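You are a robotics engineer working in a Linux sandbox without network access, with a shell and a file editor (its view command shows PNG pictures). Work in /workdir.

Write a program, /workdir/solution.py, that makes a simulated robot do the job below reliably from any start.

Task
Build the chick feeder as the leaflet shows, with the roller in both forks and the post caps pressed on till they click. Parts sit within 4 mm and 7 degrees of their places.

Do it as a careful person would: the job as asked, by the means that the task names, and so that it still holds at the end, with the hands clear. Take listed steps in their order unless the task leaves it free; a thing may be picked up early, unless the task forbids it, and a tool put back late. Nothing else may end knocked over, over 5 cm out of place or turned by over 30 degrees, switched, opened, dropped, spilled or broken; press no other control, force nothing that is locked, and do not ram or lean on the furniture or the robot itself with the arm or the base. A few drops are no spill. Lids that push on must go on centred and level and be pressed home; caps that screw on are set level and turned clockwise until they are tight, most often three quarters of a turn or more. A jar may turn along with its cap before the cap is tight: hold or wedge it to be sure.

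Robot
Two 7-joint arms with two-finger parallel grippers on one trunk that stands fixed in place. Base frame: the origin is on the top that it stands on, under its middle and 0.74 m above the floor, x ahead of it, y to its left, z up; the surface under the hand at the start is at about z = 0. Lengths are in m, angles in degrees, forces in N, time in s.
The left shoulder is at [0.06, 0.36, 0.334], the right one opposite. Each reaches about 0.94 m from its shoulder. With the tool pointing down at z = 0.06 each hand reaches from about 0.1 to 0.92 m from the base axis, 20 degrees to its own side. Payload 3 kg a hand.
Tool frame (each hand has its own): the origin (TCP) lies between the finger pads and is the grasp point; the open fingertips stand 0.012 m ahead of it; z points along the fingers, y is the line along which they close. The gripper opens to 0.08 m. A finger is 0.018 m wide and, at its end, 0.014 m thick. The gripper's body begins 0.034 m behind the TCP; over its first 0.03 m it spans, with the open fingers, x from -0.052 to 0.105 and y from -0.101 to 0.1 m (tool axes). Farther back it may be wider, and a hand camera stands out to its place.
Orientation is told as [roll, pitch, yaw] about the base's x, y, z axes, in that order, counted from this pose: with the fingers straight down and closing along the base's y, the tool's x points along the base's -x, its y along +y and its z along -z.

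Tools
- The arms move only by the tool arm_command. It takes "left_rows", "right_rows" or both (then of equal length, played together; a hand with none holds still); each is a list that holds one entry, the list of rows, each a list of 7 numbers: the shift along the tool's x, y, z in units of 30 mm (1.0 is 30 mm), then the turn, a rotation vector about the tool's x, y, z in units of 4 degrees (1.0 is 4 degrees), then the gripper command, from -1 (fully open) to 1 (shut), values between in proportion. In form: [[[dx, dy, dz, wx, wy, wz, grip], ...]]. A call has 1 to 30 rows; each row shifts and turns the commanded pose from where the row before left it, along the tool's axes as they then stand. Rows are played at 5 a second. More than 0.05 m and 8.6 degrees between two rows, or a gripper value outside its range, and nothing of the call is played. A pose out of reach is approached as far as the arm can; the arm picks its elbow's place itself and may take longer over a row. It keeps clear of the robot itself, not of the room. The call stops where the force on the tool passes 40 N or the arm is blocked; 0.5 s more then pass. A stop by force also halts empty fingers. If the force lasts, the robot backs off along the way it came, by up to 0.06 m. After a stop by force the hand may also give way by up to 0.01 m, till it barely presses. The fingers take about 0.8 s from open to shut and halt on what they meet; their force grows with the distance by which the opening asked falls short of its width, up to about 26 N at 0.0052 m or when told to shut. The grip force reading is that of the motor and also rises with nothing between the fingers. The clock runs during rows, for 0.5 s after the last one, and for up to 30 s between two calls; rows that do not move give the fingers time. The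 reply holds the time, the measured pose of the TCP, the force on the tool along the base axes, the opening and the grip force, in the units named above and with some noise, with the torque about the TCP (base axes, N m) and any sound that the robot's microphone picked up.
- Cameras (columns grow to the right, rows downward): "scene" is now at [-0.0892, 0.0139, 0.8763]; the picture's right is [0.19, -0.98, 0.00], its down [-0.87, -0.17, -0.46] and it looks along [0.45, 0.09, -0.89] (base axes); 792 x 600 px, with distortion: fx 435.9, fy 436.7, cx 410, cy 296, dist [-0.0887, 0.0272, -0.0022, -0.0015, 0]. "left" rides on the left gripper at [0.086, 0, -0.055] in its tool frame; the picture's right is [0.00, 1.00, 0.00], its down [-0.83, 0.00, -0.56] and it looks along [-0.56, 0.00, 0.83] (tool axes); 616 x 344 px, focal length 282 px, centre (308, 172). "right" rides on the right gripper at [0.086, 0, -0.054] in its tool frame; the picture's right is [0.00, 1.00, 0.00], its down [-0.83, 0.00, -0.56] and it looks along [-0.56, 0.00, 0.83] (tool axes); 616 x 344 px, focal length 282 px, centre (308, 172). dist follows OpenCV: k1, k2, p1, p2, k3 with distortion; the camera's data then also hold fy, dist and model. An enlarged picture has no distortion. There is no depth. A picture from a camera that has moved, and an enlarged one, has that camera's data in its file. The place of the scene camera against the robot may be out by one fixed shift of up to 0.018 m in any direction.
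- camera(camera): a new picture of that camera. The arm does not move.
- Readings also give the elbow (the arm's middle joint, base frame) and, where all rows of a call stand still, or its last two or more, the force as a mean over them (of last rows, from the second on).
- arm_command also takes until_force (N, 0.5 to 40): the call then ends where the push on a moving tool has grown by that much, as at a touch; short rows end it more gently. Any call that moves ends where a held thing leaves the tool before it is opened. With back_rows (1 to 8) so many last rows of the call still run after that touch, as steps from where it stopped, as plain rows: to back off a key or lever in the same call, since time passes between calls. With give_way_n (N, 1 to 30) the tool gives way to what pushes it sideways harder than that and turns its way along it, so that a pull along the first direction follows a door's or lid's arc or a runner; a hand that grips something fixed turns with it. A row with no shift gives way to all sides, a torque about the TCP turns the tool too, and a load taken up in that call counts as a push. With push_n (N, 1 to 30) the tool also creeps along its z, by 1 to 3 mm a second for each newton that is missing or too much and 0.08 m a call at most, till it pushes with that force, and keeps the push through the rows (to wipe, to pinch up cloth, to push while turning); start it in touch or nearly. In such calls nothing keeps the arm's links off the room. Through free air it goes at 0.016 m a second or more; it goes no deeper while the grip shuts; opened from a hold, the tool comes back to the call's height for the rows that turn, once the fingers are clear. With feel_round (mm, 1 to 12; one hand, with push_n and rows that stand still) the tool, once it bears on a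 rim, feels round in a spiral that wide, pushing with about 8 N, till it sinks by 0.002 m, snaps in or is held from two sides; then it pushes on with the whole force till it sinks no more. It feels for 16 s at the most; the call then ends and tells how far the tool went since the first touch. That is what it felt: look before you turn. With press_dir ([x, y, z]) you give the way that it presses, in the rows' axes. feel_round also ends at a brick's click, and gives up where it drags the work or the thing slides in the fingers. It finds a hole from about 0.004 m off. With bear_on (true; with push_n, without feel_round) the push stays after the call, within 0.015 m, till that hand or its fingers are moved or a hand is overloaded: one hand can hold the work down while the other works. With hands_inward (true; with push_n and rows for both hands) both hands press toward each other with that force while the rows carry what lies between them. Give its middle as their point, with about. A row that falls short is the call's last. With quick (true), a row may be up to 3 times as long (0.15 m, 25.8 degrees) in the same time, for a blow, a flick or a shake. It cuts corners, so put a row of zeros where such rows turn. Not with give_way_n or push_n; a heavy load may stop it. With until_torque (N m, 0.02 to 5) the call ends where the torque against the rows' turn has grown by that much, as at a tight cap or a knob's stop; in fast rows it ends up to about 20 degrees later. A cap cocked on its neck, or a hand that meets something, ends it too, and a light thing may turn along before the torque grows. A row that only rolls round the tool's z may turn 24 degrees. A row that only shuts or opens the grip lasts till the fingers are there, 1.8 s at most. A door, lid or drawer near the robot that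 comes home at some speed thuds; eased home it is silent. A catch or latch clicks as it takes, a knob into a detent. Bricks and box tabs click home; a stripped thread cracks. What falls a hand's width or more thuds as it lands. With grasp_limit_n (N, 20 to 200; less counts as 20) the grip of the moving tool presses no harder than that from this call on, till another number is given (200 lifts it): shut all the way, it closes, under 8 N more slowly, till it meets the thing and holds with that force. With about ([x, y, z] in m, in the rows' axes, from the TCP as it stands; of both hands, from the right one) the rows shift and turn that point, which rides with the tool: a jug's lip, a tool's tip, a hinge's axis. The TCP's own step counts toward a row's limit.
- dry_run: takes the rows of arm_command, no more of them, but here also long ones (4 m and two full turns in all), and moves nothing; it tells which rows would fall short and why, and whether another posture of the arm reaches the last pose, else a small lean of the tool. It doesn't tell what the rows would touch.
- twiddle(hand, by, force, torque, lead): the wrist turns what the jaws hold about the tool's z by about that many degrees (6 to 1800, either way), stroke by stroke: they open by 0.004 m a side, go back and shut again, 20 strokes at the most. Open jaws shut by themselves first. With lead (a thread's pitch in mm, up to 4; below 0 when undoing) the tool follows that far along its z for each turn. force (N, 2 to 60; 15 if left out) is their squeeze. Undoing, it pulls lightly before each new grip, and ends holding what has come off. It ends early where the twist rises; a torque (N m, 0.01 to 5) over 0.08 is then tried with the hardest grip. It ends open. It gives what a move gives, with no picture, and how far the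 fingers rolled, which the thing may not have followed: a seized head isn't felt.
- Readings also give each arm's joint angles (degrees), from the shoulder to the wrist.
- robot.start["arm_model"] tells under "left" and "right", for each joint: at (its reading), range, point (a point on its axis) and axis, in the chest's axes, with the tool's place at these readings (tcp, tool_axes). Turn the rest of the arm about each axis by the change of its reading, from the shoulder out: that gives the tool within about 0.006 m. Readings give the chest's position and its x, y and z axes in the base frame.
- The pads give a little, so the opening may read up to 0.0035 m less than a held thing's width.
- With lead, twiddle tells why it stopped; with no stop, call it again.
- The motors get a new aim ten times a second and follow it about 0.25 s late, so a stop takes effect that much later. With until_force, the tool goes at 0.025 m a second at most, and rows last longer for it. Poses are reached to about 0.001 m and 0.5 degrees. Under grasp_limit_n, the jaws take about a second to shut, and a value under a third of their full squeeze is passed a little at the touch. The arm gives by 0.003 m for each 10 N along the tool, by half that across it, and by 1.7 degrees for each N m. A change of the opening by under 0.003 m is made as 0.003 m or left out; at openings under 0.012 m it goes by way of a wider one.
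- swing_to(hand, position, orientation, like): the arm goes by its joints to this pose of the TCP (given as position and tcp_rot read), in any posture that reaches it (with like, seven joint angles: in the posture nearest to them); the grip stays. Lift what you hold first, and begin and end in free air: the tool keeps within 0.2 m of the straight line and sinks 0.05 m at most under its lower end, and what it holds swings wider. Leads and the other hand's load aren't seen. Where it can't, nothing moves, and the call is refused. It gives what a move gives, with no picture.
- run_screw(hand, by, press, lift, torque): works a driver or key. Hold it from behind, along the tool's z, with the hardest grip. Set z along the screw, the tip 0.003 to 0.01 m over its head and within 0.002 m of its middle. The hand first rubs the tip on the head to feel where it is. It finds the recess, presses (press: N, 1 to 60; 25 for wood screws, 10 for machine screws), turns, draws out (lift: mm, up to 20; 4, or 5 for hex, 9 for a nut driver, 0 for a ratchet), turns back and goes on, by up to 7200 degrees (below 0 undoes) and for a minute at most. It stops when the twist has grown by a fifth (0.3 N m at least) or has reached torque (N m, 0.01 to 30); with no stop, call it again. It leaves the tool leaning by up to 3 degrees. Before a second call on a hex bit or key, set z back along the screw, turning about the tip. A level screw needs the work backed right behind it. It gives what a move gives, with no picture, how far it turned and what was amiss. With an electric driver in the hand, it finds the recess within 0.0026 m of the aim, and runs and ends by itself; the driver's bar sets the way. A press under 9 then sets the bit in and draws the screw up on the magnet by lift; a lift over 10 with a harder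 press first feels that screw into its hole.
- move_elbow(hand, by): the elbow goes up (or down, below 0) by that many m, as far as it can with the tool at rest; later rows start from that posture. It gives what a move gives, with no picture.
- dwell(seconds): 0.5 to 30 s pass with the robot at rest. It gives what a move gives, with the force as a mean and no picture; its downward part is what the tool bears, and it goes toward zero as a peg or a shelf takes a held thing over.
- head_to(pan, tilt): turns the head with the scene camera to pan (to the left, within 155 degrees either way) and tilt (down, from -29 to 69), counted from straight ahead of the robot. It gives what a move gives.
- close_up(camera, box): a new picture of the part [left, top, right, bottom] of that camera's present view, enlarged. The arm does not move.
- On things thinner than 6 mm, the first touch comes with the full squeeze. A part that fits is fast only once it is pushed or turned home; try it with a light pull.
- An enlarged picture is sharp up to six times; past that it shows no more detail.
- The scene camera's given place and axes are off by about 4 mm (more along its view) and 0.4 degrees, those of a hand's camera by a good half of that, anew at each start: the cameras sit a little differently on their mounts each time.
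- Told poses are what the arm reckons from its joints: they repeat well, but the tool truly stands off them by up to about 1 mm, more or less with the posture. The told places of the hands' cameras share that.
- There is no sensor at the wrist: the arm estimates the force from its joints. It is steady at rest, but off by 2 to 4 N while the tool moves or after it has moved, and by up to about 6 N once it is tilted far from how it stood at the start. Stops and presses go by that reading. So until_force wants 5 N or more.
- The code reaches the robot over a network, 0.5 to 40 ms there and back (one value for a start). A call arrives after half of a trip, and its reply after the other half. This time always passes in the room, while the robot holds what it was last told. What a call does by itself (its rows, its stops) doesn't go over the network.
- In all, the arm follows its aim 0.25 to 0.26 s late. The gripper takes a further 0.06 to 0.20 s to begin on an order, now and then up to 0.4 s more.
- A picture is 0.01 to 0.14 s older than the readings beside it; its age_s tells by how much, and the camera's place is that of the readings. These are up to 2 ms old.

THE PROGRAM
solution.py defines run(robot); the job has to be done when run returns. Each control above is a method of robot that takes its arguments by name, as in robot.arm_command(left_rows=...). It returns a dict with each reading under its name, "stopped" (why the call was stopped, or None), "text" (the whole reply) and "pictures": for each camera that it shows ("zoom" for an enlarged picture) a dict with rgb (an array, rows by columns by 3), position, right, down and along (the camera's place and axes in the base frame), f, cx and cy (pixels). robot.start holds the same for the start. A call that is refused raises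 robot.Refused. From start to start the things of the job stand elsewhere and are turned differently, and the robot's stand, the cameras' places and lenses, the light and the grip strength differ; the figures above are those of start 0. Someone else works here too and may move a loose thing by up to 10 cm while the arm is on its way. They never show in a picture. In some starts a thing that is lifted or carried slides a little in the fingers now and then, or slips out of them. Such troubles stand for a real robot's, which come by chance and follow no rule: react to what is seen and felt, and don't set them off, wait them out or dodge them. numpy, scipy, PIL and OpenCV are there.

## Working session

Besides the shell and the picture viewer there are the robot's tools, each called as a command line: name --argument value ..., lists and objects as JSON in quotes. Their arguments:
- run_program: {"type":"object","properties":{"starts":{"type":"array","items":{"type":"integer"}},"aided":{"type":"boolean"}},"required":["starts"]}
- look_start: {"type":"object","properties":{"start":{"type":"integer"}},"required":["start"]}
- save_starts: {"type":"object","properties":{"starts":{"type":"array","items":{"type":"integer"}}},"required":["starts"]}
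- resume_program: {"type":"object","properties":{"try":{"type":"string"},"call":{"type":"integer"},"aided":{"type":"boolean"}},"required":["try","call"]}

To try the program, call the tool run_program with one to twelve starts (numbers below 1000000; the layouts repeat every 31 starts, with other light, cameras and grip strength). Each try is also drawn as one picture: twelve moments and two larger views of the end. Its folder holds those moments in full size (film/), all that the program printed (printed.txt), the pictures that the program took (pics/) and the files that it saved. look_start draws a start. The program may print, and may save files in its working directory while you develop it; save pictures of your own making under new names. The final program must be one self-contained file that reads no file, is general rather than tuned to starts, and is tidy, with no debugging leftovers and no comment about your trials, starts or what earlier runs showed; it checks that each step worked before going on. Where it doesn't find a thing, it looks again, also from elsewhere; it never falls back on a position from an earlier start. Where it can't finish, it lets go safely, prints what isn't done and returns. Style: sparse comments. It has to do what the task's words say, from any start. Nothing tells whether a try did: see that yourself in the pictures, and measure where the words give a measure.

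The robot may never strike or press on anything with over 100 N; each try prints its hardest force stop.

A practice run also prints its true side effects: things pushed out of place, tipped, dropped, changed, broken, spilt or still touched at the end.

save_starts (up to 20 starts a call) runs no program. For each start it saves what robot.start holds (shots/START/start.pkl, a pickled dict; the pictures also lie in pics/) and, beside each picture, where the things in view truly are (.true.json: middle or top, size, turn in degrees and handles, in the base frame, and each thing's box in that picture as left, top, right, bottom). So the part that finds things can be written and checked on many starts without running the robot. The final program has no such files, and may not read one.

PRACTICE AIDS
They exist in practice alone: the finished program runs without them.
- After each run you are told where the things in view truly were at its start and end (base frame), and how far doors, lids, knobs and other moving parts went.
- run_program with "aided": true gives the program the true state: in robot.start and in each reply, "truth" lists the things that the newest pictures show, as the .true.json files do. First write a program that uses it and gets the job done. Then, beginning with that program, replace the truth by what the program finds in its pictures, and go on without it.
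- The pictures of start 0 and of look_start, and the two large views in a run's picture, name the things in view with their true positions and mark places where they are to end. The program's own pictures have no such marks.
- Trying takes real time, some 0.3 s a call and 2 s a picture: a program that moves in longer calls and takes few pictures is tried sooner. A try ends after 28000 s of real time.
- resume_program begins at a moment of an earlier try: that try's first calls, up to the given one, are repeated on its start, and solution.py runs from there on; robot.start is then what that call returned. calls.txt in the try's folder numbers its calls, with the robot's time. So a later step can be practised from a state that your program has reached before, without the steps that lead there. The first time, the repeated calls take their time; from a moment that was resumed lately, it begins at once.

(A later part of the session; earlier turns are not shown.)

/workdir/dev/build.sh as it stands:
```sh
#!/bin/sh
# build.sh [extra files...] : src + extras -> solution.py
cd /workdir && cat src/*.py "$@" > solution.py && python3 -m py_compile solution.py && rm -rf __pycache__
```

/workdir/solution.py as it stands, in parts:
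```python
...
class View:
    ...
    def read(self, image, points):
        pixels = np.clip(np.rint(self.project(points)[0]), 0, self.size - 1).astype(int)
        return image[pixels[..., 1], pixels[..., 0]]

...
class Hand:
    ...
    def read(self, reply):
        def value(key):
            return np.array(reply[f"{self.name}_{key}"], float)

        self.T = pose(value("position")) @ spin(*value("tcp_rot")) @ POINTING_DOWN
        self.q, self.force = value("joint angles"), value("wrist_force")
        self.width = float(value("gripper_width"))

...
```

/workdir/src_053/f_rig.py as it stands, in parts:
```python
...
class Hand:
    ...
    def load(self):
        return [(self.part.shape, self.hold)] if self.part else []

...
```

```bash
cd /workdir && sed -n 100,132p dev/dbg.py; sed -n 225,262p runs/053_start172/log.txt | cut -c1-170; grep -n -B6 -A8 "spring 13.5" runs/053_start173/log.txt | cut -c1-170
```

```text
        spy.start=dict(robot.start,**robot.dwell(seconds=0.5)); spy.start['pictures']={n:dict(position=(0,0,0)) for n in HANDS}
        STATE['resume']=R=min(RESUMES,key=lambda R:abs(R['t']-spy.start['time_s'])/300+sum(np.linalg.norm(a[:3,3]-spy.start[n+'_position']) for n,(a,g) in zip(HANDS,R['hands']))*10); R['n']+=1
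    try: _run(spy)
    except Exception: say(traceback.format_exc()); print(traceback.format_exc()[-70:])
    finally:
        pickle.dump(LOG,open('log.pkl','wb')); say('END t=%.0f calls %d real %.0f cpu %.0f'%(spy.t,spy.n,time.time()-t,time.process_time()))
wrap(Planner,'rescue',lambda *a:STATE.update(cpu=time.process_time()),lambda p,r,*a:say('  rescue',r and '%.1f'%r.cost,r and fT(r.seat),'cpu %.1f'%(time.process_time()-STATE['cpu'])))

_work=Job.work
def _w(self):
    try: _work(self)
    except Trouble: raise
    except Exception: say(traceback.format_exc()); raise
Job.work=_w
_complete=Job.complete
Job.complete=lambda self,step: step.part or _complete(self,step)

def final_check(spy):
    th=spy.camera(camera='scene').get('truth')
    if not th: return
    b=[x for e in LOG for x in e['truth'] or [] if x['name']=='feeder base']; out=[]
    if not b: return
    B=shift(*b[0]['centre'][:2],0)@spin(z=b[0]['yaw'])
    P={'feed trough':([0],51),'trough divider':(DIVIDER_AT,63),'wire hoop':(HOOP_AT,64),'forked post':(POST_AT,86.5),'guard roller':([0],136),'post cap':(POST_AT,160)}
    for n,(xs,z) in P.items():
        c=[x for x in th if x['name']==n]
        e=[min([np.linalg.norm(carry(B,np.array([a,0,z])*MM)-x['centre'])*1000 for x in c] or [99]) for a in xs]
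        out.append('%s %.1f/%d'%(n.split()[-1],max(e),max([x['tilt'] for x in c] or [99])))
    say('FINAL',*out)
_leave=Job.leave
def _l(self): _leave(self); final_check(self.rig.robot)
Job.leave=_l
wrap(Job,'let_go',lambda j,h:say('  let go, spring %.1f'%(apart(h.aim,h.T)[0]*1000)))
  lower ->29.8 (entry 36) False
  enter 0 True -6.2
  #451 t=580 arm_c l {'until_force': 10} [385.2 -10.1 139.3] F [-0.1, 2.3, 0.0] w 0.0251 stopped in row 28 (left hand): the force on the tool changed by as much as was as
  lower ->0.9 (entry 36) True
  measure pic 171 sup [0.88 0.85] [86 87 86] dhold [-0.08 0.58 -0.13][0.56 0.00 -0.03] vs seat [-0.03 -0.43 0.75][0.22 -0.06 0.16] dbase [-0.08 0.00 -0.02] err[-0.0 2.4 1
  let go, spring 0.0
  BUILT roller 0.79 [-0.15 -0.01 0.13][-0.15 0.02 0.17] err[-0.1 2.9 0.4] tilt 18
#456 t=583 PICK cap left cost 2.0 tool [0.0 0.0 16.9][0.0 -15.0 -90.0] part [119.7 -195.1 0.0][0.0 0.0 -3.1]
  sight pic 174 0.90 0.86 [-1.38 0.11 -0.33][0.02 0.01 -0.03] err[-0.7 -0.0 -0.3] tilt 0
  sight pic 175 0.87 0.87 [0.15 0.17 0.29][0.10 -0.01 -0.12] err[-0.6 0.1 -0.0] tilt 0
  #463 t=594 arm_c l {'until_force': 7} [117.6 -195.0 16.5] F [0.8, 1.3, -1.9] w 0.0521  
  sight pic 176 0.70 0.86 [0.10 0.20 0.24][0.02 -0.02 -0.03] err[-0.5 0.3 0.2] tilt 0
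  held [33.3] hold vs nominal [0.43 0.00 -0.02][0.01 -0.06 0.09]
  measure pic 177 sup [0.89 0.00] [89 90 90] dhold [-0.15 -0.48 -0.45][-0.31 0.06 0.09] vs seat [0.58 0.11 54.99][-0.17 0.02 0.03] dbase [-0.49 -0.74 0.03] err[-0.4 -0.2 
  #474 t=605 arm_c l {'until_force': 8} [385.1 -152.0 180.9] F [0.3, 1.5, -0.8] w 0.0333  
  measure pic 179 sup [0.85 0.00] [85 85 85] dhold [0.14 -0.38 -0.24][-0.09 0.00 -0.04] vs seat [-0.06 0.08 12.17][-0.25 0.10 0.40] dbase [0.23 -0.12 0.01] err[0.1 -1.4 -
  #478 t=609 arm_c l {'until_force': 6} [385.2 -152.6 176.3] F [0.0, 1.8, -0.4] w 0.0333 stopped in row 7 (left hand): the force on the tool changed by as much as was ask
  lower ->7.6 (entry 8) True
  #482 t=613 arm_c l {'until_force': 8} [379.8 -157.3 177.0] F [0.2, 2.7, -1.2] w 0.0333  
  #483 t=614 arm_c l {'until_force': 8} [383.6 -152.7 177.0] F [0.4, 1.6, -1.4] w 0.0333  
  #484 t=615 arm_c l {'until_force': 8} [385.9 -151.0 174.4] F [0.2, 0.5, -0.7] w 0.0333  
  #485 t=617 arm_c l {'until_force': 8} [386.9 -149.2 171.7] F [-0.4, 0.5, -0.1] w 0.0333  
  #486 t=618 arm_c l {'until_force': 8} [385.1 -151.2 171.8] F [-0.4, 1.0, 0.0] w 0.0333  
  enter 0 True -4.9
  #487 t=620 arm_c l {'until_force': 10} [385.7 -152.0 169.6] F [-0.4, 0.0, 7.2] w 0.0333  
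  lower ->0.9 (entry 8) False
  #488 t=623 arm_c l {'until_force': 24} [386.5 -154.1 167.9] F [-1.9, 2.4, 27.4] w 0.0333  ['heard: snap']
  let go, spring 14.5
  BUILT cap 0.83 [0.00 0.00 0.00][0.00 0.00 0.00] err[0.1 0.5 0.0] tilt 0
#492 t=626 PICK cap left cost 2.4 tool [0.0 0.0 16.9][0.0 -15.0 0.0] part [305.4 -406.7 0.0][0.0 0.0 -115.3]
  sight pic 182 0.80 0.76 [-2.18 0.39 -0.32][0.10 -0.04 -0.13] err[-0.7 -0.3 -0.3] tilt 0
  sight pic 183 0.81 0.75 [0.01 -0.24 -0.50][-0.08 -0.02 0.00] err[-0.7 -0.5 -0.8] tilt 0
  #498 t=635 arm_c l {'until_force': 7} [302.9 -406.6 16.3] F [0.2, 1.9, 0.1] w 0.0522  
  sight pic 184 0.88 0.74 [0.26 0.48 0.71][0.18 -0.06 0.01] err[-0.5 -0.1 -0.1] tilt 0
  held [33.3] hold vs nominal [0.39 0.03 -0.54][-0.06 0.34 0.25]
  measure pic 185 sup [0.85 0.69] [78 78 78] dhold [0.72 0.23 0.61][0.06 0.04 -0.28] vs seat [0.36 1.10 54.78][-0.29 -0.19 -0.37] dbase [0.71 0.29 -0.03] err[0.5 0.4 0.0]
  #509 t=648 arm_c l {'until_force': 8} [383.9 133.6 178.6] F [0.1, 2.6, -0.4] w 0.0333  
  measure pic 187 sup [0.87 0.67] [78 78 78] dhold [0.01 0.04 0.02][0.08 0.01 -0.16] vs seat [-0.44 0.56 11.52][0.23 -0.25 0.28] dbase [0.16 -0.06 -0.02] err[0.3 0.7 0.7]
227-  #461 t=553 arm_c l {'until_force': 8} [382.6 44.5 168.9] F [1.6, 0.5, 1.9] w 0.0332  
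228-  #462 t=554 arm_c l {'until_force': 8} [384.9 46.9 169.0] F [1.0, -1.1, 1.7] w 0.0332  
229-  enter 0 True -6.4
230-  #463 t=555 arm_c l {'until_force': 10} [385.9 46.8 166.8] F [-0.6, 0.0, 8.8] w 0.0332  
231-  lower ->-0.6 (entry 8) False
232-  #464 t=558 arm_c l {'until_force': 24} [387.5 45.5 165.5] F [-1.6, 1.9, 30.7] w 0.0332  ['heard: snap']
233:  let go, spring 13.5
234-  BUILT cap 0.83 [0.00 0.00 0.00][0.00 0.00 0.00] err[0.7 -0.1 0.4] tilt 0
235-#468 t=562 PICK cap left cost 3.4 tool [0.0 0.0 16.9][0.0 -15.0 -90.0] part [56.0 -179.1 0.0][0.0 0.0 3.1]
236-  #472 REFUSED swing_to {'hand': 'left', 'position': [0.05595307713698421, -0.17909144649006067, 0.10192048132139152], 'orientation': [0.0, -14.999999999999996, -86.8
237-  !! Refusal the left arm cannot swing there: it found no way there; nothing moved
238-  sight pic 154 0.82 0.85 [0.72 -0.93 -0.31][0.05 -0.04 -0.25] err[0.7 -1.0 -0.3] tilt 0
239-  sight pic 155 0.80 0.80 [0.27 -0.02 -0.10][0.20 -0.00 0.06] err[0.9 -1.1 -0.4] tilt 0
240-  #478 t=574 arm_c l {'until_force': 7} [56.3 -180.1 15.9] F [1.2, 0.7, 3.7] w 0.0522  
241-  sight pic 156 0.86 0.79 [-0.16 0.15 0.27][-0.15 0.00 0.12] err[0.8 -0.9 -0.1] tilt 0
```

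View /workdir/runs/053_start172/film.png

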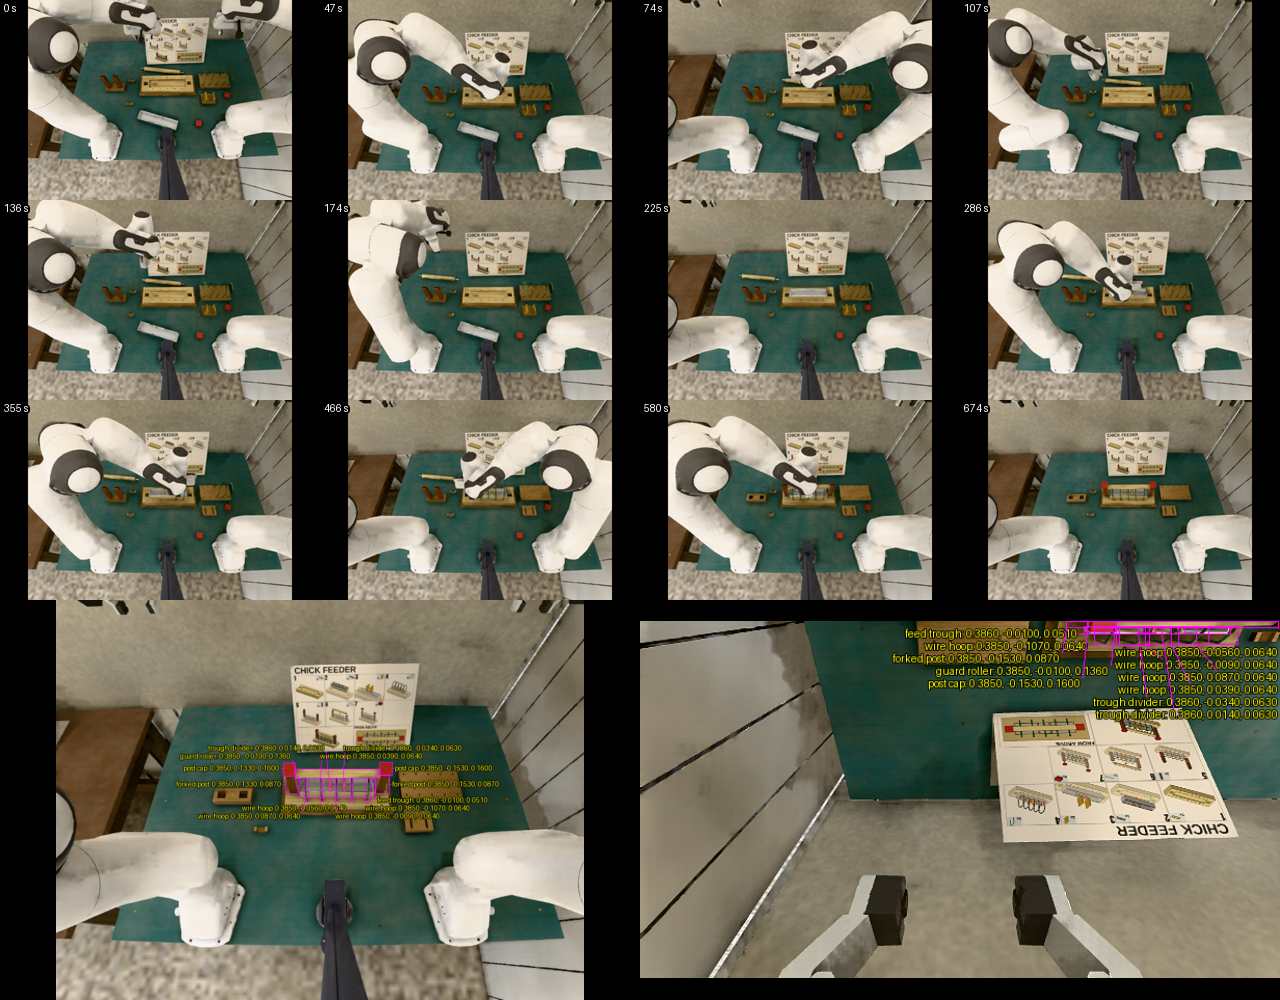

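```bash
cd /workdir && grep -n -i -A12 "def roller\|ROLLER *=" src/b_shapes.py | head -50; python3 - <<'E'
import pickle
L=pickle.load(open('runs/053_start172/log.pkl','rb'))
for e in L[::-1]:
    r=[x for x in e['truth'] or [] if x['name']=='guard roller']
    if r: print(r); break
E
cat runs/053_start172/log.txt | sed -n 1,60p | cut -c1-150
```

```text
133:def roller_shape():
134-    """Origin in the middle, x along the axle."""
135-    rods = [(*grid(ends, 0, 0), radius * MM) for ends, radius in (((-128.5, 128.5), 13), ((-153, -128.5), 3), ((128.5, 153), 3))]
136-    rims = [(a[::-1], b[::-1], rounding * MM) for x, radius, rounding in ((127.5, 11.8, 1.0), (152.5, 2.4, 0.5))
137-            for side in (-1, 1) for a, b in circle(0, 0, side * x, radius)]
138-    return Shape("roller", rods=rods, rims=rims, twins=HALF_TURN)
139-
140-
141-def cap_shape():
142-    """Origin in the middle of the open underside."""
143-    lid = box(17, 17, (0, 18))
144-    edges = box_edges(lid) + rectangle(13.4, 13.4, 0)
145-    return Shape("cap", [lid], edges=edges, twins=[spin(z=a) for a in (90, 180, 270)], step=2 * MM)
[{'name': 'guard roller', 'centre': [0.385, -0.01, 0.136], 'size': [0.306, 0.026, 0.026], 'yaw': -90.0, 'tilt': 18, 'foot_top_z': [0.12, 0.152]}]
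SURVEY t=85 base [385.3 -9.5 37.9][-0.0 -0.0 90.2] ['t', 'd', 'd', 'h', 'h', 'h', 'h', 'h', 'p', 'p', 'r', 'c', 'c'] {'left': '[-2.1 -0.9 2.1][-0.0 -0
FETCH roller [504.2 25.7 15.0][0.0 0.0 -98.1]
#35 t=85 PICK roller left cost 14.8 tool [-147.0 0.0 3.9][0.0 -15.0 0.0] part [504.2 25.7 15.0][0.0 0.0 -98.1]
  sight pic 16 0.67 0.40 [0.60 0.21 -2.10][0.13 -0.02 0.09] err[0.8 -0.1 -0.1] tilt 0
  sight pic 18 0.68 0.47 [-0.05 -0.03 0.13][0.03 -0.00 0.03] err[0.7 -0.1 0.0] tilt 0
  sight pic 20 0.70 0.39 [-0.05 -1.25 -0.33][-0.16 0.03 -0.08] err[0.7 -1.3 -0.3] tilt 0
  #48 t=99 arm_c l {'until_force': 7} [525.4 170.2 15.6] F [0.9, 2.2, -0.6] w 0.0243  
  sight pic 22 0.47 0.43 [0.12 0.91 0.15][0.13 -0.01 0.05] err[0.8 -0.4 -0.2] tilt 0
  #53 t=103 arm_c l {} [525.6 171.8 47.4] F [1.0, 1.6, -0.3] w 0.0 stopped in row 5 (left hand): the held thing left the tool; the commanded pose is n
  !! Dropped the roller slipped out of the fingers
  RETRIEVE roller pic 30 [504.8 25.6 12.8][-0.0 0.1 -98.0] None
  tumbled 2 0.59 [506.3 26.7 10.2][26.3 1.3 -97.0] err[1.3 0.7 -2.8] tilt 0
  tumbled 3 0.61 [504.1 28.2 12.4][8.5 -0.4 -98.0] err[-0.9 2.2 -0.6] tilt 0
  #69 t=129 swing l {} [518.4 108.9 226.9] F [0.4, 0.3, -0.4] w 0.012  ['posture off 9: [15.1, 3.8, 13.7, 130.7, -1.5, 45.5, -70.3] vs [ 24.   4.   5.
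  tumbled 4 0.62 [505.5 32.2 11.5][12.2 0.2 -97.5] err[0.5 6.2 -1.5] tilt 0
  fallen roller pic 32 views 4 0.74 [0.74 0.79 0.68 0.73] [504.6 26.1 13.9][2.6 0.1 -97.6] err[-0.4 0.1 0.9] tilt 0 cpu 2.5
  REVIEWED t=129 pic 33 [('trough', '[138 53 0]'), ('divider', '[280 -249 4]'), ('divider', '[280 -299 4]'), ('post', '[374 380 3]'), ('post', '[374 3
FETCH roller [504.6 26.1 13.9][0.0 0.1 -97.6]
#70 t=129 PICK roller left cost 16.5 tool [-147.0 0.0 3.9][0.0 15.0 180.0] part [504.6 26.1 13.9][0.0 0.1 -97.6]
  sight pic 34 0.46 0.53 [0.15 0.05 -0.16][-0.09 -0.00 -0.04] err[-0.3 0.2 0.8] tilt 0
  sight pic 36 0.69 0.52 [0.08 0.07 0.02][-0.01 -0.02 -0.03] err[-0.2 0.2 0.8] tilt 0
  sight pic 38 0.64 0.50 [0.10 0.04 -0.17][-0.07 0.00 -0.05] err[-0.1 0.3 0.6] tilt 0
  #83 t=148 arm_c l {'until_force': 7} [524.3 171.7 17.6] F [1.3, 1.5, -0.5] w 0.0239  
  sight pic 40 0.58 0.46 [0.31 0.30 -0.41][-0.03 0.03 -0.02] err[0.2 0.6 0.2] tilt 0
  held [5.3] hold vs nominal [0.46 0.32 -0.53][-0.02 0.13 0.12]
  #92 t=157 swing l {} [569.8 503.7 116.6] F [1.3, 2.1, -1.5] w 0.0 stopped (left hand): the held thing left the tool; the commanded pose is now the m
  !! Dropped the roller slipped out of the fingers
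  RETRIEVE roller pic 48 [505.2 26.6 13.2][0.0 -0.1 -97.7] None
  tumbled 2 0.66 [543.8 370.5 19.4][8.1 -8.0 -102.7] err[-4.2 13.5 6.4] tilt 17
  tumbled 3 0.63 [547.0 358.8 16.9][-169.5 0.3 -97.3] err[-1.0 1.8 3.9] tilt 17
  #106 t=182 swing l {} [561.6 440.4 231.5] F [0.2, 0.3, 0.0] w 0.0  ['posture off 12: [0.7, 1.0, -9.8, 133.4, 0.4, 45.6, -109.5] vs [ -11.    1.    2
  tumbled 4 0.63 [547.7 362.6 15.6][-168.5 0.4 -97.3] err[-0.3 5.6 2.6] tilt 17
  fallen roller pic 50 views 4 0.69 [0.63 0.75 0.69 0.70] [548.0 357.7 12.8][-11.7 -0.0 -97.4] err[-0.0 0.7 -0.2] tilt 17 cpu 2.5
  REVIEWED t=182 pic 51 [('trough', '[138 53 0]'), ('divider', '[280 -249 4]'), ('divider', '[280 -299 4]'), ('post', '[374 380 3]'), ('post', '[374 3
#107 t=182 PICK trough right cost 1.3 tool [0.0 0.0 26.0][0.0 -0.0 180.0] part [138.2 53.0 0.0][0.0 0.0 -107.2]
  sight pic 51 0.75 0.70 [-0.04 1.03 -0.52][0.12 -0.00 0.06] err[0.2 1.0 -0.5] tilt 0
  sight pic 52 0.83 0.76 [-0.01 0.13 -0.15][0.03 -0.05 0.00] err[0.1 1.1 -0.7] tilt 0
  #115 t=200 arm_c r {'until_force': 7} [138.6 54.0 25.1] F [-1.0, 2.3, -0.1] w 0.0739  
  sight pic 53 0.75 0.76 [0.10 0.10 -0.15][0.04 -0.10 0.02] err[0.2 1.2 -0.8] tilt 0
  held [55.9] hold vs nominal [-0.18 -0.09 -0.18][0.19 -0.02 0.13]
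  measure pic 54 sup [0.77 0.64] [70 70 70] dhold [-0.18 -0.38 -0.09][-0.26 0.22 0.16] vs seat [0.02 -0.55 94.95][-0.25 0.13 -0.16] dbase [0.00 0.00 0
  #123 t=211 arm_c r {'until_force': 8} [385.4 -8.8 68.5] F [-0.4, 0.8, -2.0] w 0.0559  
  measure pic 56 sup [0.76 0.68] [72 72 72] dhold [0.15 -0.30 0.14][0.03 -0.11 -0.10] vs seat [-0.12 -0.01 10.98][-0.13 0.02 -0.26] dbase [0.08 0.00 0
  #128 t=215 arm_c r {'until_force': 6} [385.2 -9.1 57.8] F [-0.7, -0.1, -1.5] w 0.0559  
  lower ->1.1 (entry 7) False
  enter 0 True -5.9
  #129 t=217 arm_c r {'until_force': 10} [385.6 -8.9 56.2] F [-2.8, -1.8, 7.6] w 0.0559  
  lower ->-0.5 (entry 7) False
  measure pic 58 sup [0.75 0.69] [72 72 72] dhold [0.06 0.03 0.13][0.12 0.07 -0.00] vs seat [0.03 0.12 -0.38][-0.01 -0.00 -0.24] dbase [0.26 0.00 -0.0
  let go, spring 3.0
  BUILT trough 0.81 [-0.05 0.42 -0.74][0.11 -0.05 -0.17] err[0.6 0.9 -0.8] tilt 0
#135 t=220 PICK divider left cost 0.5 tool [0.0 0.0 52.0][0.0 -0.0 90.0] part [280.0 -249.0 4.0][0.0 0.0 -89.9]
  sight pic 61 0.80 0.82 [-1.04 -1.05 -0.08][-0.10 0.02 0.60] err[-1.1 -0.0 -0.1] tilt 0
  sight pic 62 0.62 0.68 [0.96 -0.17 -0.85][0.01 -0.04 -0.15] err[-0.1 -0.2 -0.9] tilt 0
  sight pic 63 0.55 0.63 [0.22 0.18 0.15][0.04 -0.03 -0.07] err[0.1 -0.0 -0.8] tilt 0
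  #146 t=234 arm_c l {'until_force': 7} [279.4 -250.2 55.3] F [-0.2, 0.2, 1.4] w 0.023  
  sight pic 64 0.70 0.63 [0.11 0.06 -0.01][-0.03 0.03 -0.24] err[0.2 0.0 -0.8] tilt 0
  held [4.6] hold vs nominal [0.48 -0.07 0.10][0.08 0.08 0.26]
  measure pic 65 sup [0.74 0.00] [74 74 74] dhold [-0.01 -0.13 -0.02][0.04 -0.01 0.13] vs seat [0.92 1.00 77.95][0.04 0.08 0.15] dbase [-0.55 -0.58 0.
  #155 t=244 arm_c l {'until_force': 8} [385.2 -34.0 126.5] F [-0.5, 1.5, -0.2] w 0.0046  
```

```bash
cd /workdir && for f in runs/0[2-5]*/log.txt; do awk -v f=$f '/PICK roller/ {if (p) print f, p, "->", res; p=$0; res="ok"; next} /PICK/ {if (p) print f, p, "->", res; p=""} /Dropped|Trouble|Refusal|Moved/ {if (p) res=res" | "$0} END {if (p) print f,p,"->",res}' $f; done | grep -v "tool \[-\?0.0 " | sed 's/runs\///; s/\/log.txt//' | cut -c1-200
```

```text
024_start3 #524 t=538 PICK roller right cost 2.8 tool [-30.0 0.0 3.0][0.0 -0.0 0.0] part [198.8 184.4 19.5][0.1 -0.4 -174.4] -> ok
024_start7 #381 t=424 PICK roller right cost 3.8 tool [30.0 0.0 3.0][0.0 -0.0 0.0] part [341.0 385.9 14.5][-0.0 -0.1 180.0] -> ok |   !! Trouble there is no clear way for the right arm
024_start7 #388 t=424 PICK roller right cost 3.8 tool [30.0 -0.0 3.0][0.0 -0.0 180.0] part [341.0 385.9 14.5][-0.0 -0.1 180.0] -> ok |   !! Trouble there is no clear way for the right arm
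024_start8 #31 t=55 PICK roller left cost 9.1 tool [-120.0 0.0 3.0][0.0 -0.0 0.0] part [527.6 198.0 16.3][-0.0 0.0 -81.8] -> ok
027_start3 #388 t=448 PICK roller right cost 3.1 tool [30.0 0.0 3.0][0.0 -0.0 0.0] part [202.2 188.3 15.0][0.0 0.0 -174.4] -> ok |   !! Dropped the roller slipped out of the fingers
027_start3 #416 t=470 PICK roller right cost 2.6 tool [-30.0 0.0 3.0][0.0 -0.0 0.0] part [197.1 186.1 15.0][0.0 0.0 -178.3] -> ok
027_start4 #385 t=474 PICK roller right cost 3.4 tool [-30.0 0.0 3.0][0.0 -0.0 180.0] part [342.9 237.1 15.0][0.0 0.0 -0.0] -> ok
027_start8 #30 t=63 PICK roller left cost 9.2 tool [-120.0 0.0 3.0][0.0 -0.0 0.0] part [527.4 197.9 15.0][0.0 0.0 -81.8] -> ok
029_start20 #30 t=56 PICK roller left cost 13.4 tool [-60.0 -20.0 3.0][0.0 -0.0 180.0] part [342.1 336.7 15.0][0.0 0.0 0.0] -> ok |   !! Trouble the roller was not gripped well
029_start20 #55 t=84 PICK roller left cost 14.5 tool [-60.0 -20.0 3.0][0.0 -0.0 0.0] part [340.8 334.9 16.7][0.0 -0.1 -0.1] -> ok |   !! Trouble the roller was not gripped well
029_start20 #83 t=119 PICK roller left cost 16.9 tool [-60.0 -20.0 3.0][0.0 -0.0 180.0] part [340.4 335.2 17.0][-0.0 -0.3 0.2] -> ok |   !! Trouble the roller was not gripped well
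029_start20 #429 t=533 PICK roller right cost 11.3 tool [-90.0 -20.0 3.0][0.0 -0.0 180.0] part [340.3 335.3 16.5][0.0 -0.0 0.4] -> ok |   !! Trouble the fingers met something beside the roller
029_start20 #449 t=562 PICK roller right cost 12.0 tool [-60.0 -20.0 3.0][0.0 -0.0 0.0] part [339.3 334.6 17.4][0.0 -0.1 0.2] -> ok
031_start19 #33 t=0 PICK roller left cost 0.0 tool [60.0 0.0 3.0][0.0 -0.0 0.0] part [527.7 248.7 15.0][0.0 0.0 -90.9] -> ok
031_start19 #65 t=100 PICK roller left cost 0.0 tool [90.0 0.0 3.0][0.0 -0.0 0.0] part [528.3 248.9 13.7][-0.0 0.3 -90.9] -> ok
031_start19 #96 t=137 PICK roller left cost 0.0 tool [120.0 0.0 3.0][0.0 -0.0 0.0] part [528.7 249.4 13.1][-0.0 -0.1 -90.9] -> ok
032_start17 #30 t=82 PICK roller left cost 14.7 tool [147.0 0.0 3.9][0.0 -15.0 180.0] part [507.7 26.8 15.0][0.0 0.0 82.0] -> ok
032_start26 #62 t=136 PICK roller left cost 9.5 tool [-60.0 0.0 3.0][0.0 -0.0 0.0] part [227.7 429.6 14.0][0.0 0.5 -101.8] -> ok |   !! Refusal the left arm cannot swing there: it found no way there; 
032_start29 #376 t=501 PICK roller right cost 4.8 tool [-30.0 0.0 4.9][0.0 15.0 180.0] part [287.6 465.8 15.0][0.0 0.0 85.0] -> ok
034_start65 #341 t=432 PICK roller right cost 3.1 tool [-30.0 0.0 3.0][0.0 -0.0 0.0] part [200.7 185.6 15.0][0.0 0.0 -174.3] -> ok
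034_start70 #30 t=72 PICK roller left cost 9.3 tool [120.0 -0.0 3.0][0.0 -0.0 180.0] part [524.2 196.5 15.0][0.0 0.0 97.7] -> ok
034_start76 #91 t=165 PICK roller left cost 7.4 tool [-30.0 0.0 4.9][0.0 -15.0 180.0] part [253.7 259.2 14.2][0.1 -0.1 80.8] -> ok
036_start8 #30 t=80 PICK roller left cost 9.2 tool [120.0 -0.0 3.0][0.0 -0.0 180.0] part [524.2 196.4 15.0][0.0 0.0 98.0] -> ok
037_start10 #271 t=409 PICK roller right cost 4.0 tool [-30.0 0.0 3.0][0.0 -0.0 180.0] part [338.7 334.2 16.8][-0.0 0.1 0.3] -> ok
037_start11 #269 t=403 PICK roller right cost 3.9 tool [-30.0 0.0 3.0][0.0 -0.0 180.0] part [340.0 234.6 17.5][0.0 -0.0 0.1] -> ok
037_start12 #263 t=462 PICK roller right cost 5.6 tool [-60.0 0.0 3.0][0.0 -0.0 180.0] part [341.7 336.6 15.0][0.0 0.0 0.1] -> ok |   !! Dropped test drop
037_start12 #300 t=525 PICK roller right cost 4.4 tool [-30.0 0.0 3.0][0.0 -0.0 180.0] part [358.7 334.7 17.2][-0.0 -0.0 -0.1] -> ok |   !! Trouble the fingers met something beside the roller
037_start12 #331 t=568 PICK roller right cost 5.2 tool [30.0 0.0 3.0][0.0 -0.0 0.0] part [358.7 334.7 16.7][0.0 0.0 179.9] -> ok |   !! Trouble the fingers met something beside the roller
037_start12 #361 t=610 PICK roller left cost 6.8 tool [90.0 0.0 3.0][0.0 -0.0 0.0] part [359.0 334.6 16.8][0.0 0.1 -0.1] -> ok
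037_start13 #292 t=489 PICK roller right cost 19.3 tool [147.0 0.0 4.9][0.0 30.0 0.0] part [282.8 -185.9 14.2][0.0 0.1 91.3] -> ok
038_start101 #30 t=61 PICK roller left cost 9.2 tool [-120.0 0.0 3.0][0.0 -0.0 0.0] part [524.0 197.1 15.0][0.0 0.0 -82.3] -> ok
038_start107 #389 t=457 PICK roller right cost 3.8 tool [30.0 -0.0 3.0][0.0 -0.0 180.0] part [190.6 202.3 12.6][-0.0 -0.3 -129.3] -> ok
038_start110 #31 t=70 PICK roller left cost 14.8 tool [-147.0 0.0 3.9][0.0 -15.0 0.0] part [504.3 25.1 15.0][0.0 0.0 -98.4] -> ok
044_start122 #355 t=409 PICK roller right cost 4.8 tool [30.0 0.0 4.9][0.0 15.0 0.0] part [285.8 465.2 15.0][0.0 0.0 -94.8] -> ok
044_start127 #361 t=422 PICK roller right cost 3.1 tool [-30.0 0.0 3.0][0.0 -0.0 0.0] part [200.8 185.3 15.0][0.0 0.0 -174.4] -> ok
044_start132 #33 t=58 PICK roller left cost 9.2 tool [-120.0 0.0 3.0][0.0 -0.0 0.0] part [525.2 197.5 15.0][0.0 0.0 -82.3] -> ok |   !! Dropped the roller slipped out of the fingers
044_start132 #65 t=95 PICK roller left cost 11.0 tool [-120.0 0.0 3.0][0.0 -0.0 180.0] part [525.8 200.3 13.7][-0.0 0.1 -81.5] -> ok
046_start141 #35 t=82 PICK roller left cost 14.8 tool [147.0 0.0 3.9][0.0 -15.0 180.0] part [503.3 26.4 15.0][0.0 0.0 81.9] -> ok
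046_start146 #34 t=65 PICK roller left cost 7.3 tool [30.0 0.0 4.9][0.0 15.0 0.0] part [340.2 435.9 15.0][0.0 0.0 179.9] -> ok |   !! Refusal the left arm cannot swing there: it found no way there; no
048_start150 #71 t=135 PICK roller left cost 10.2 tool [60.0 -0.0 3.0][0.0 -0.0 180.0] part [227.0 431.1 13.7][-0.0 -0.3 78.3] -> ok |   !! Refusal the left arm cannot swing there: it found no way the
048_start153 #392 t=491 PICK roller right cost 4.8 tool [30.0 0.0 4.9][0.0 15.0 0.0] part [287.1 464.4 15.0][0.0 0.0 -95.0] -> ok
048_start158 #365 t=436 PICK roller right cost 3.0 tool [30.0 0.0 3.0][0.0 -0.0 0.0] part [202.7 185.3 15.0][0.0 0.0 -174.6] -> ok
049_start101 #33 t=59 PICK roller left cost 9.2 tool [-120.0 0.0 3.0][0.0 -0.0 0.0] part [524.0 197.2 15.0][0.0 0.0 -82.3] -> ok
049_start141 #35 t=67 PICK roller left cost 14.9 tool [147.0 0.0 3.9][0.0 -15.0 180.0] part [503.4 26.1 15.0][0.0 0.0 81.9] -> ok
051_start163 #33 t=71 PICK roller left cost 9.2 tool [-120.0 0.0 3.0][0.0 -0.0 0.0] part [523.9 198.8 15.0][0.0 0.0 -82.0] -> ok
053_start172 #35 t=85 PICK roller left cost 14.8 tool [-147.0 0.0 3.9][0.0 -15.0 0.0] part [504.2 25.7 15.0][0.0 0.0 -98.1] -> ok |   !! Dropped the roller slipped out of the fingers
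053_start172 #70 t=129 PICK roller left cost 16.5 tool [-147.0 0.0 3.9][0.0 15.0 180.0] part [504.6 26.1 13.9][0.0 0.1 -97.6] -> ok |   !! Dropped the roller slipped out of the fingers
```

```bash
cd /workdir && dev/build.sh && wc -l solution.py && python3 -c "import ast;ast.parse(open('solution.py').read())" && python3 -m pyflakes solution.py 2>&1 | head; grep -n "truth\|open(\|pickle\|print(" solution.py; cp solution.py dev/solution_054.py
```

```text
2246 solution.py
python3.13: No module named pyflakes
2065:            print("A cap sits on its post, but no click was heard.")
2235:                print(f"While clearing the hands: {trouble}.")
2243:        print(f"Stopped: {trouble}.")
2246:    print(f"Not done: {', '.join(undone)}." if undone else "The feeder is built.")
```

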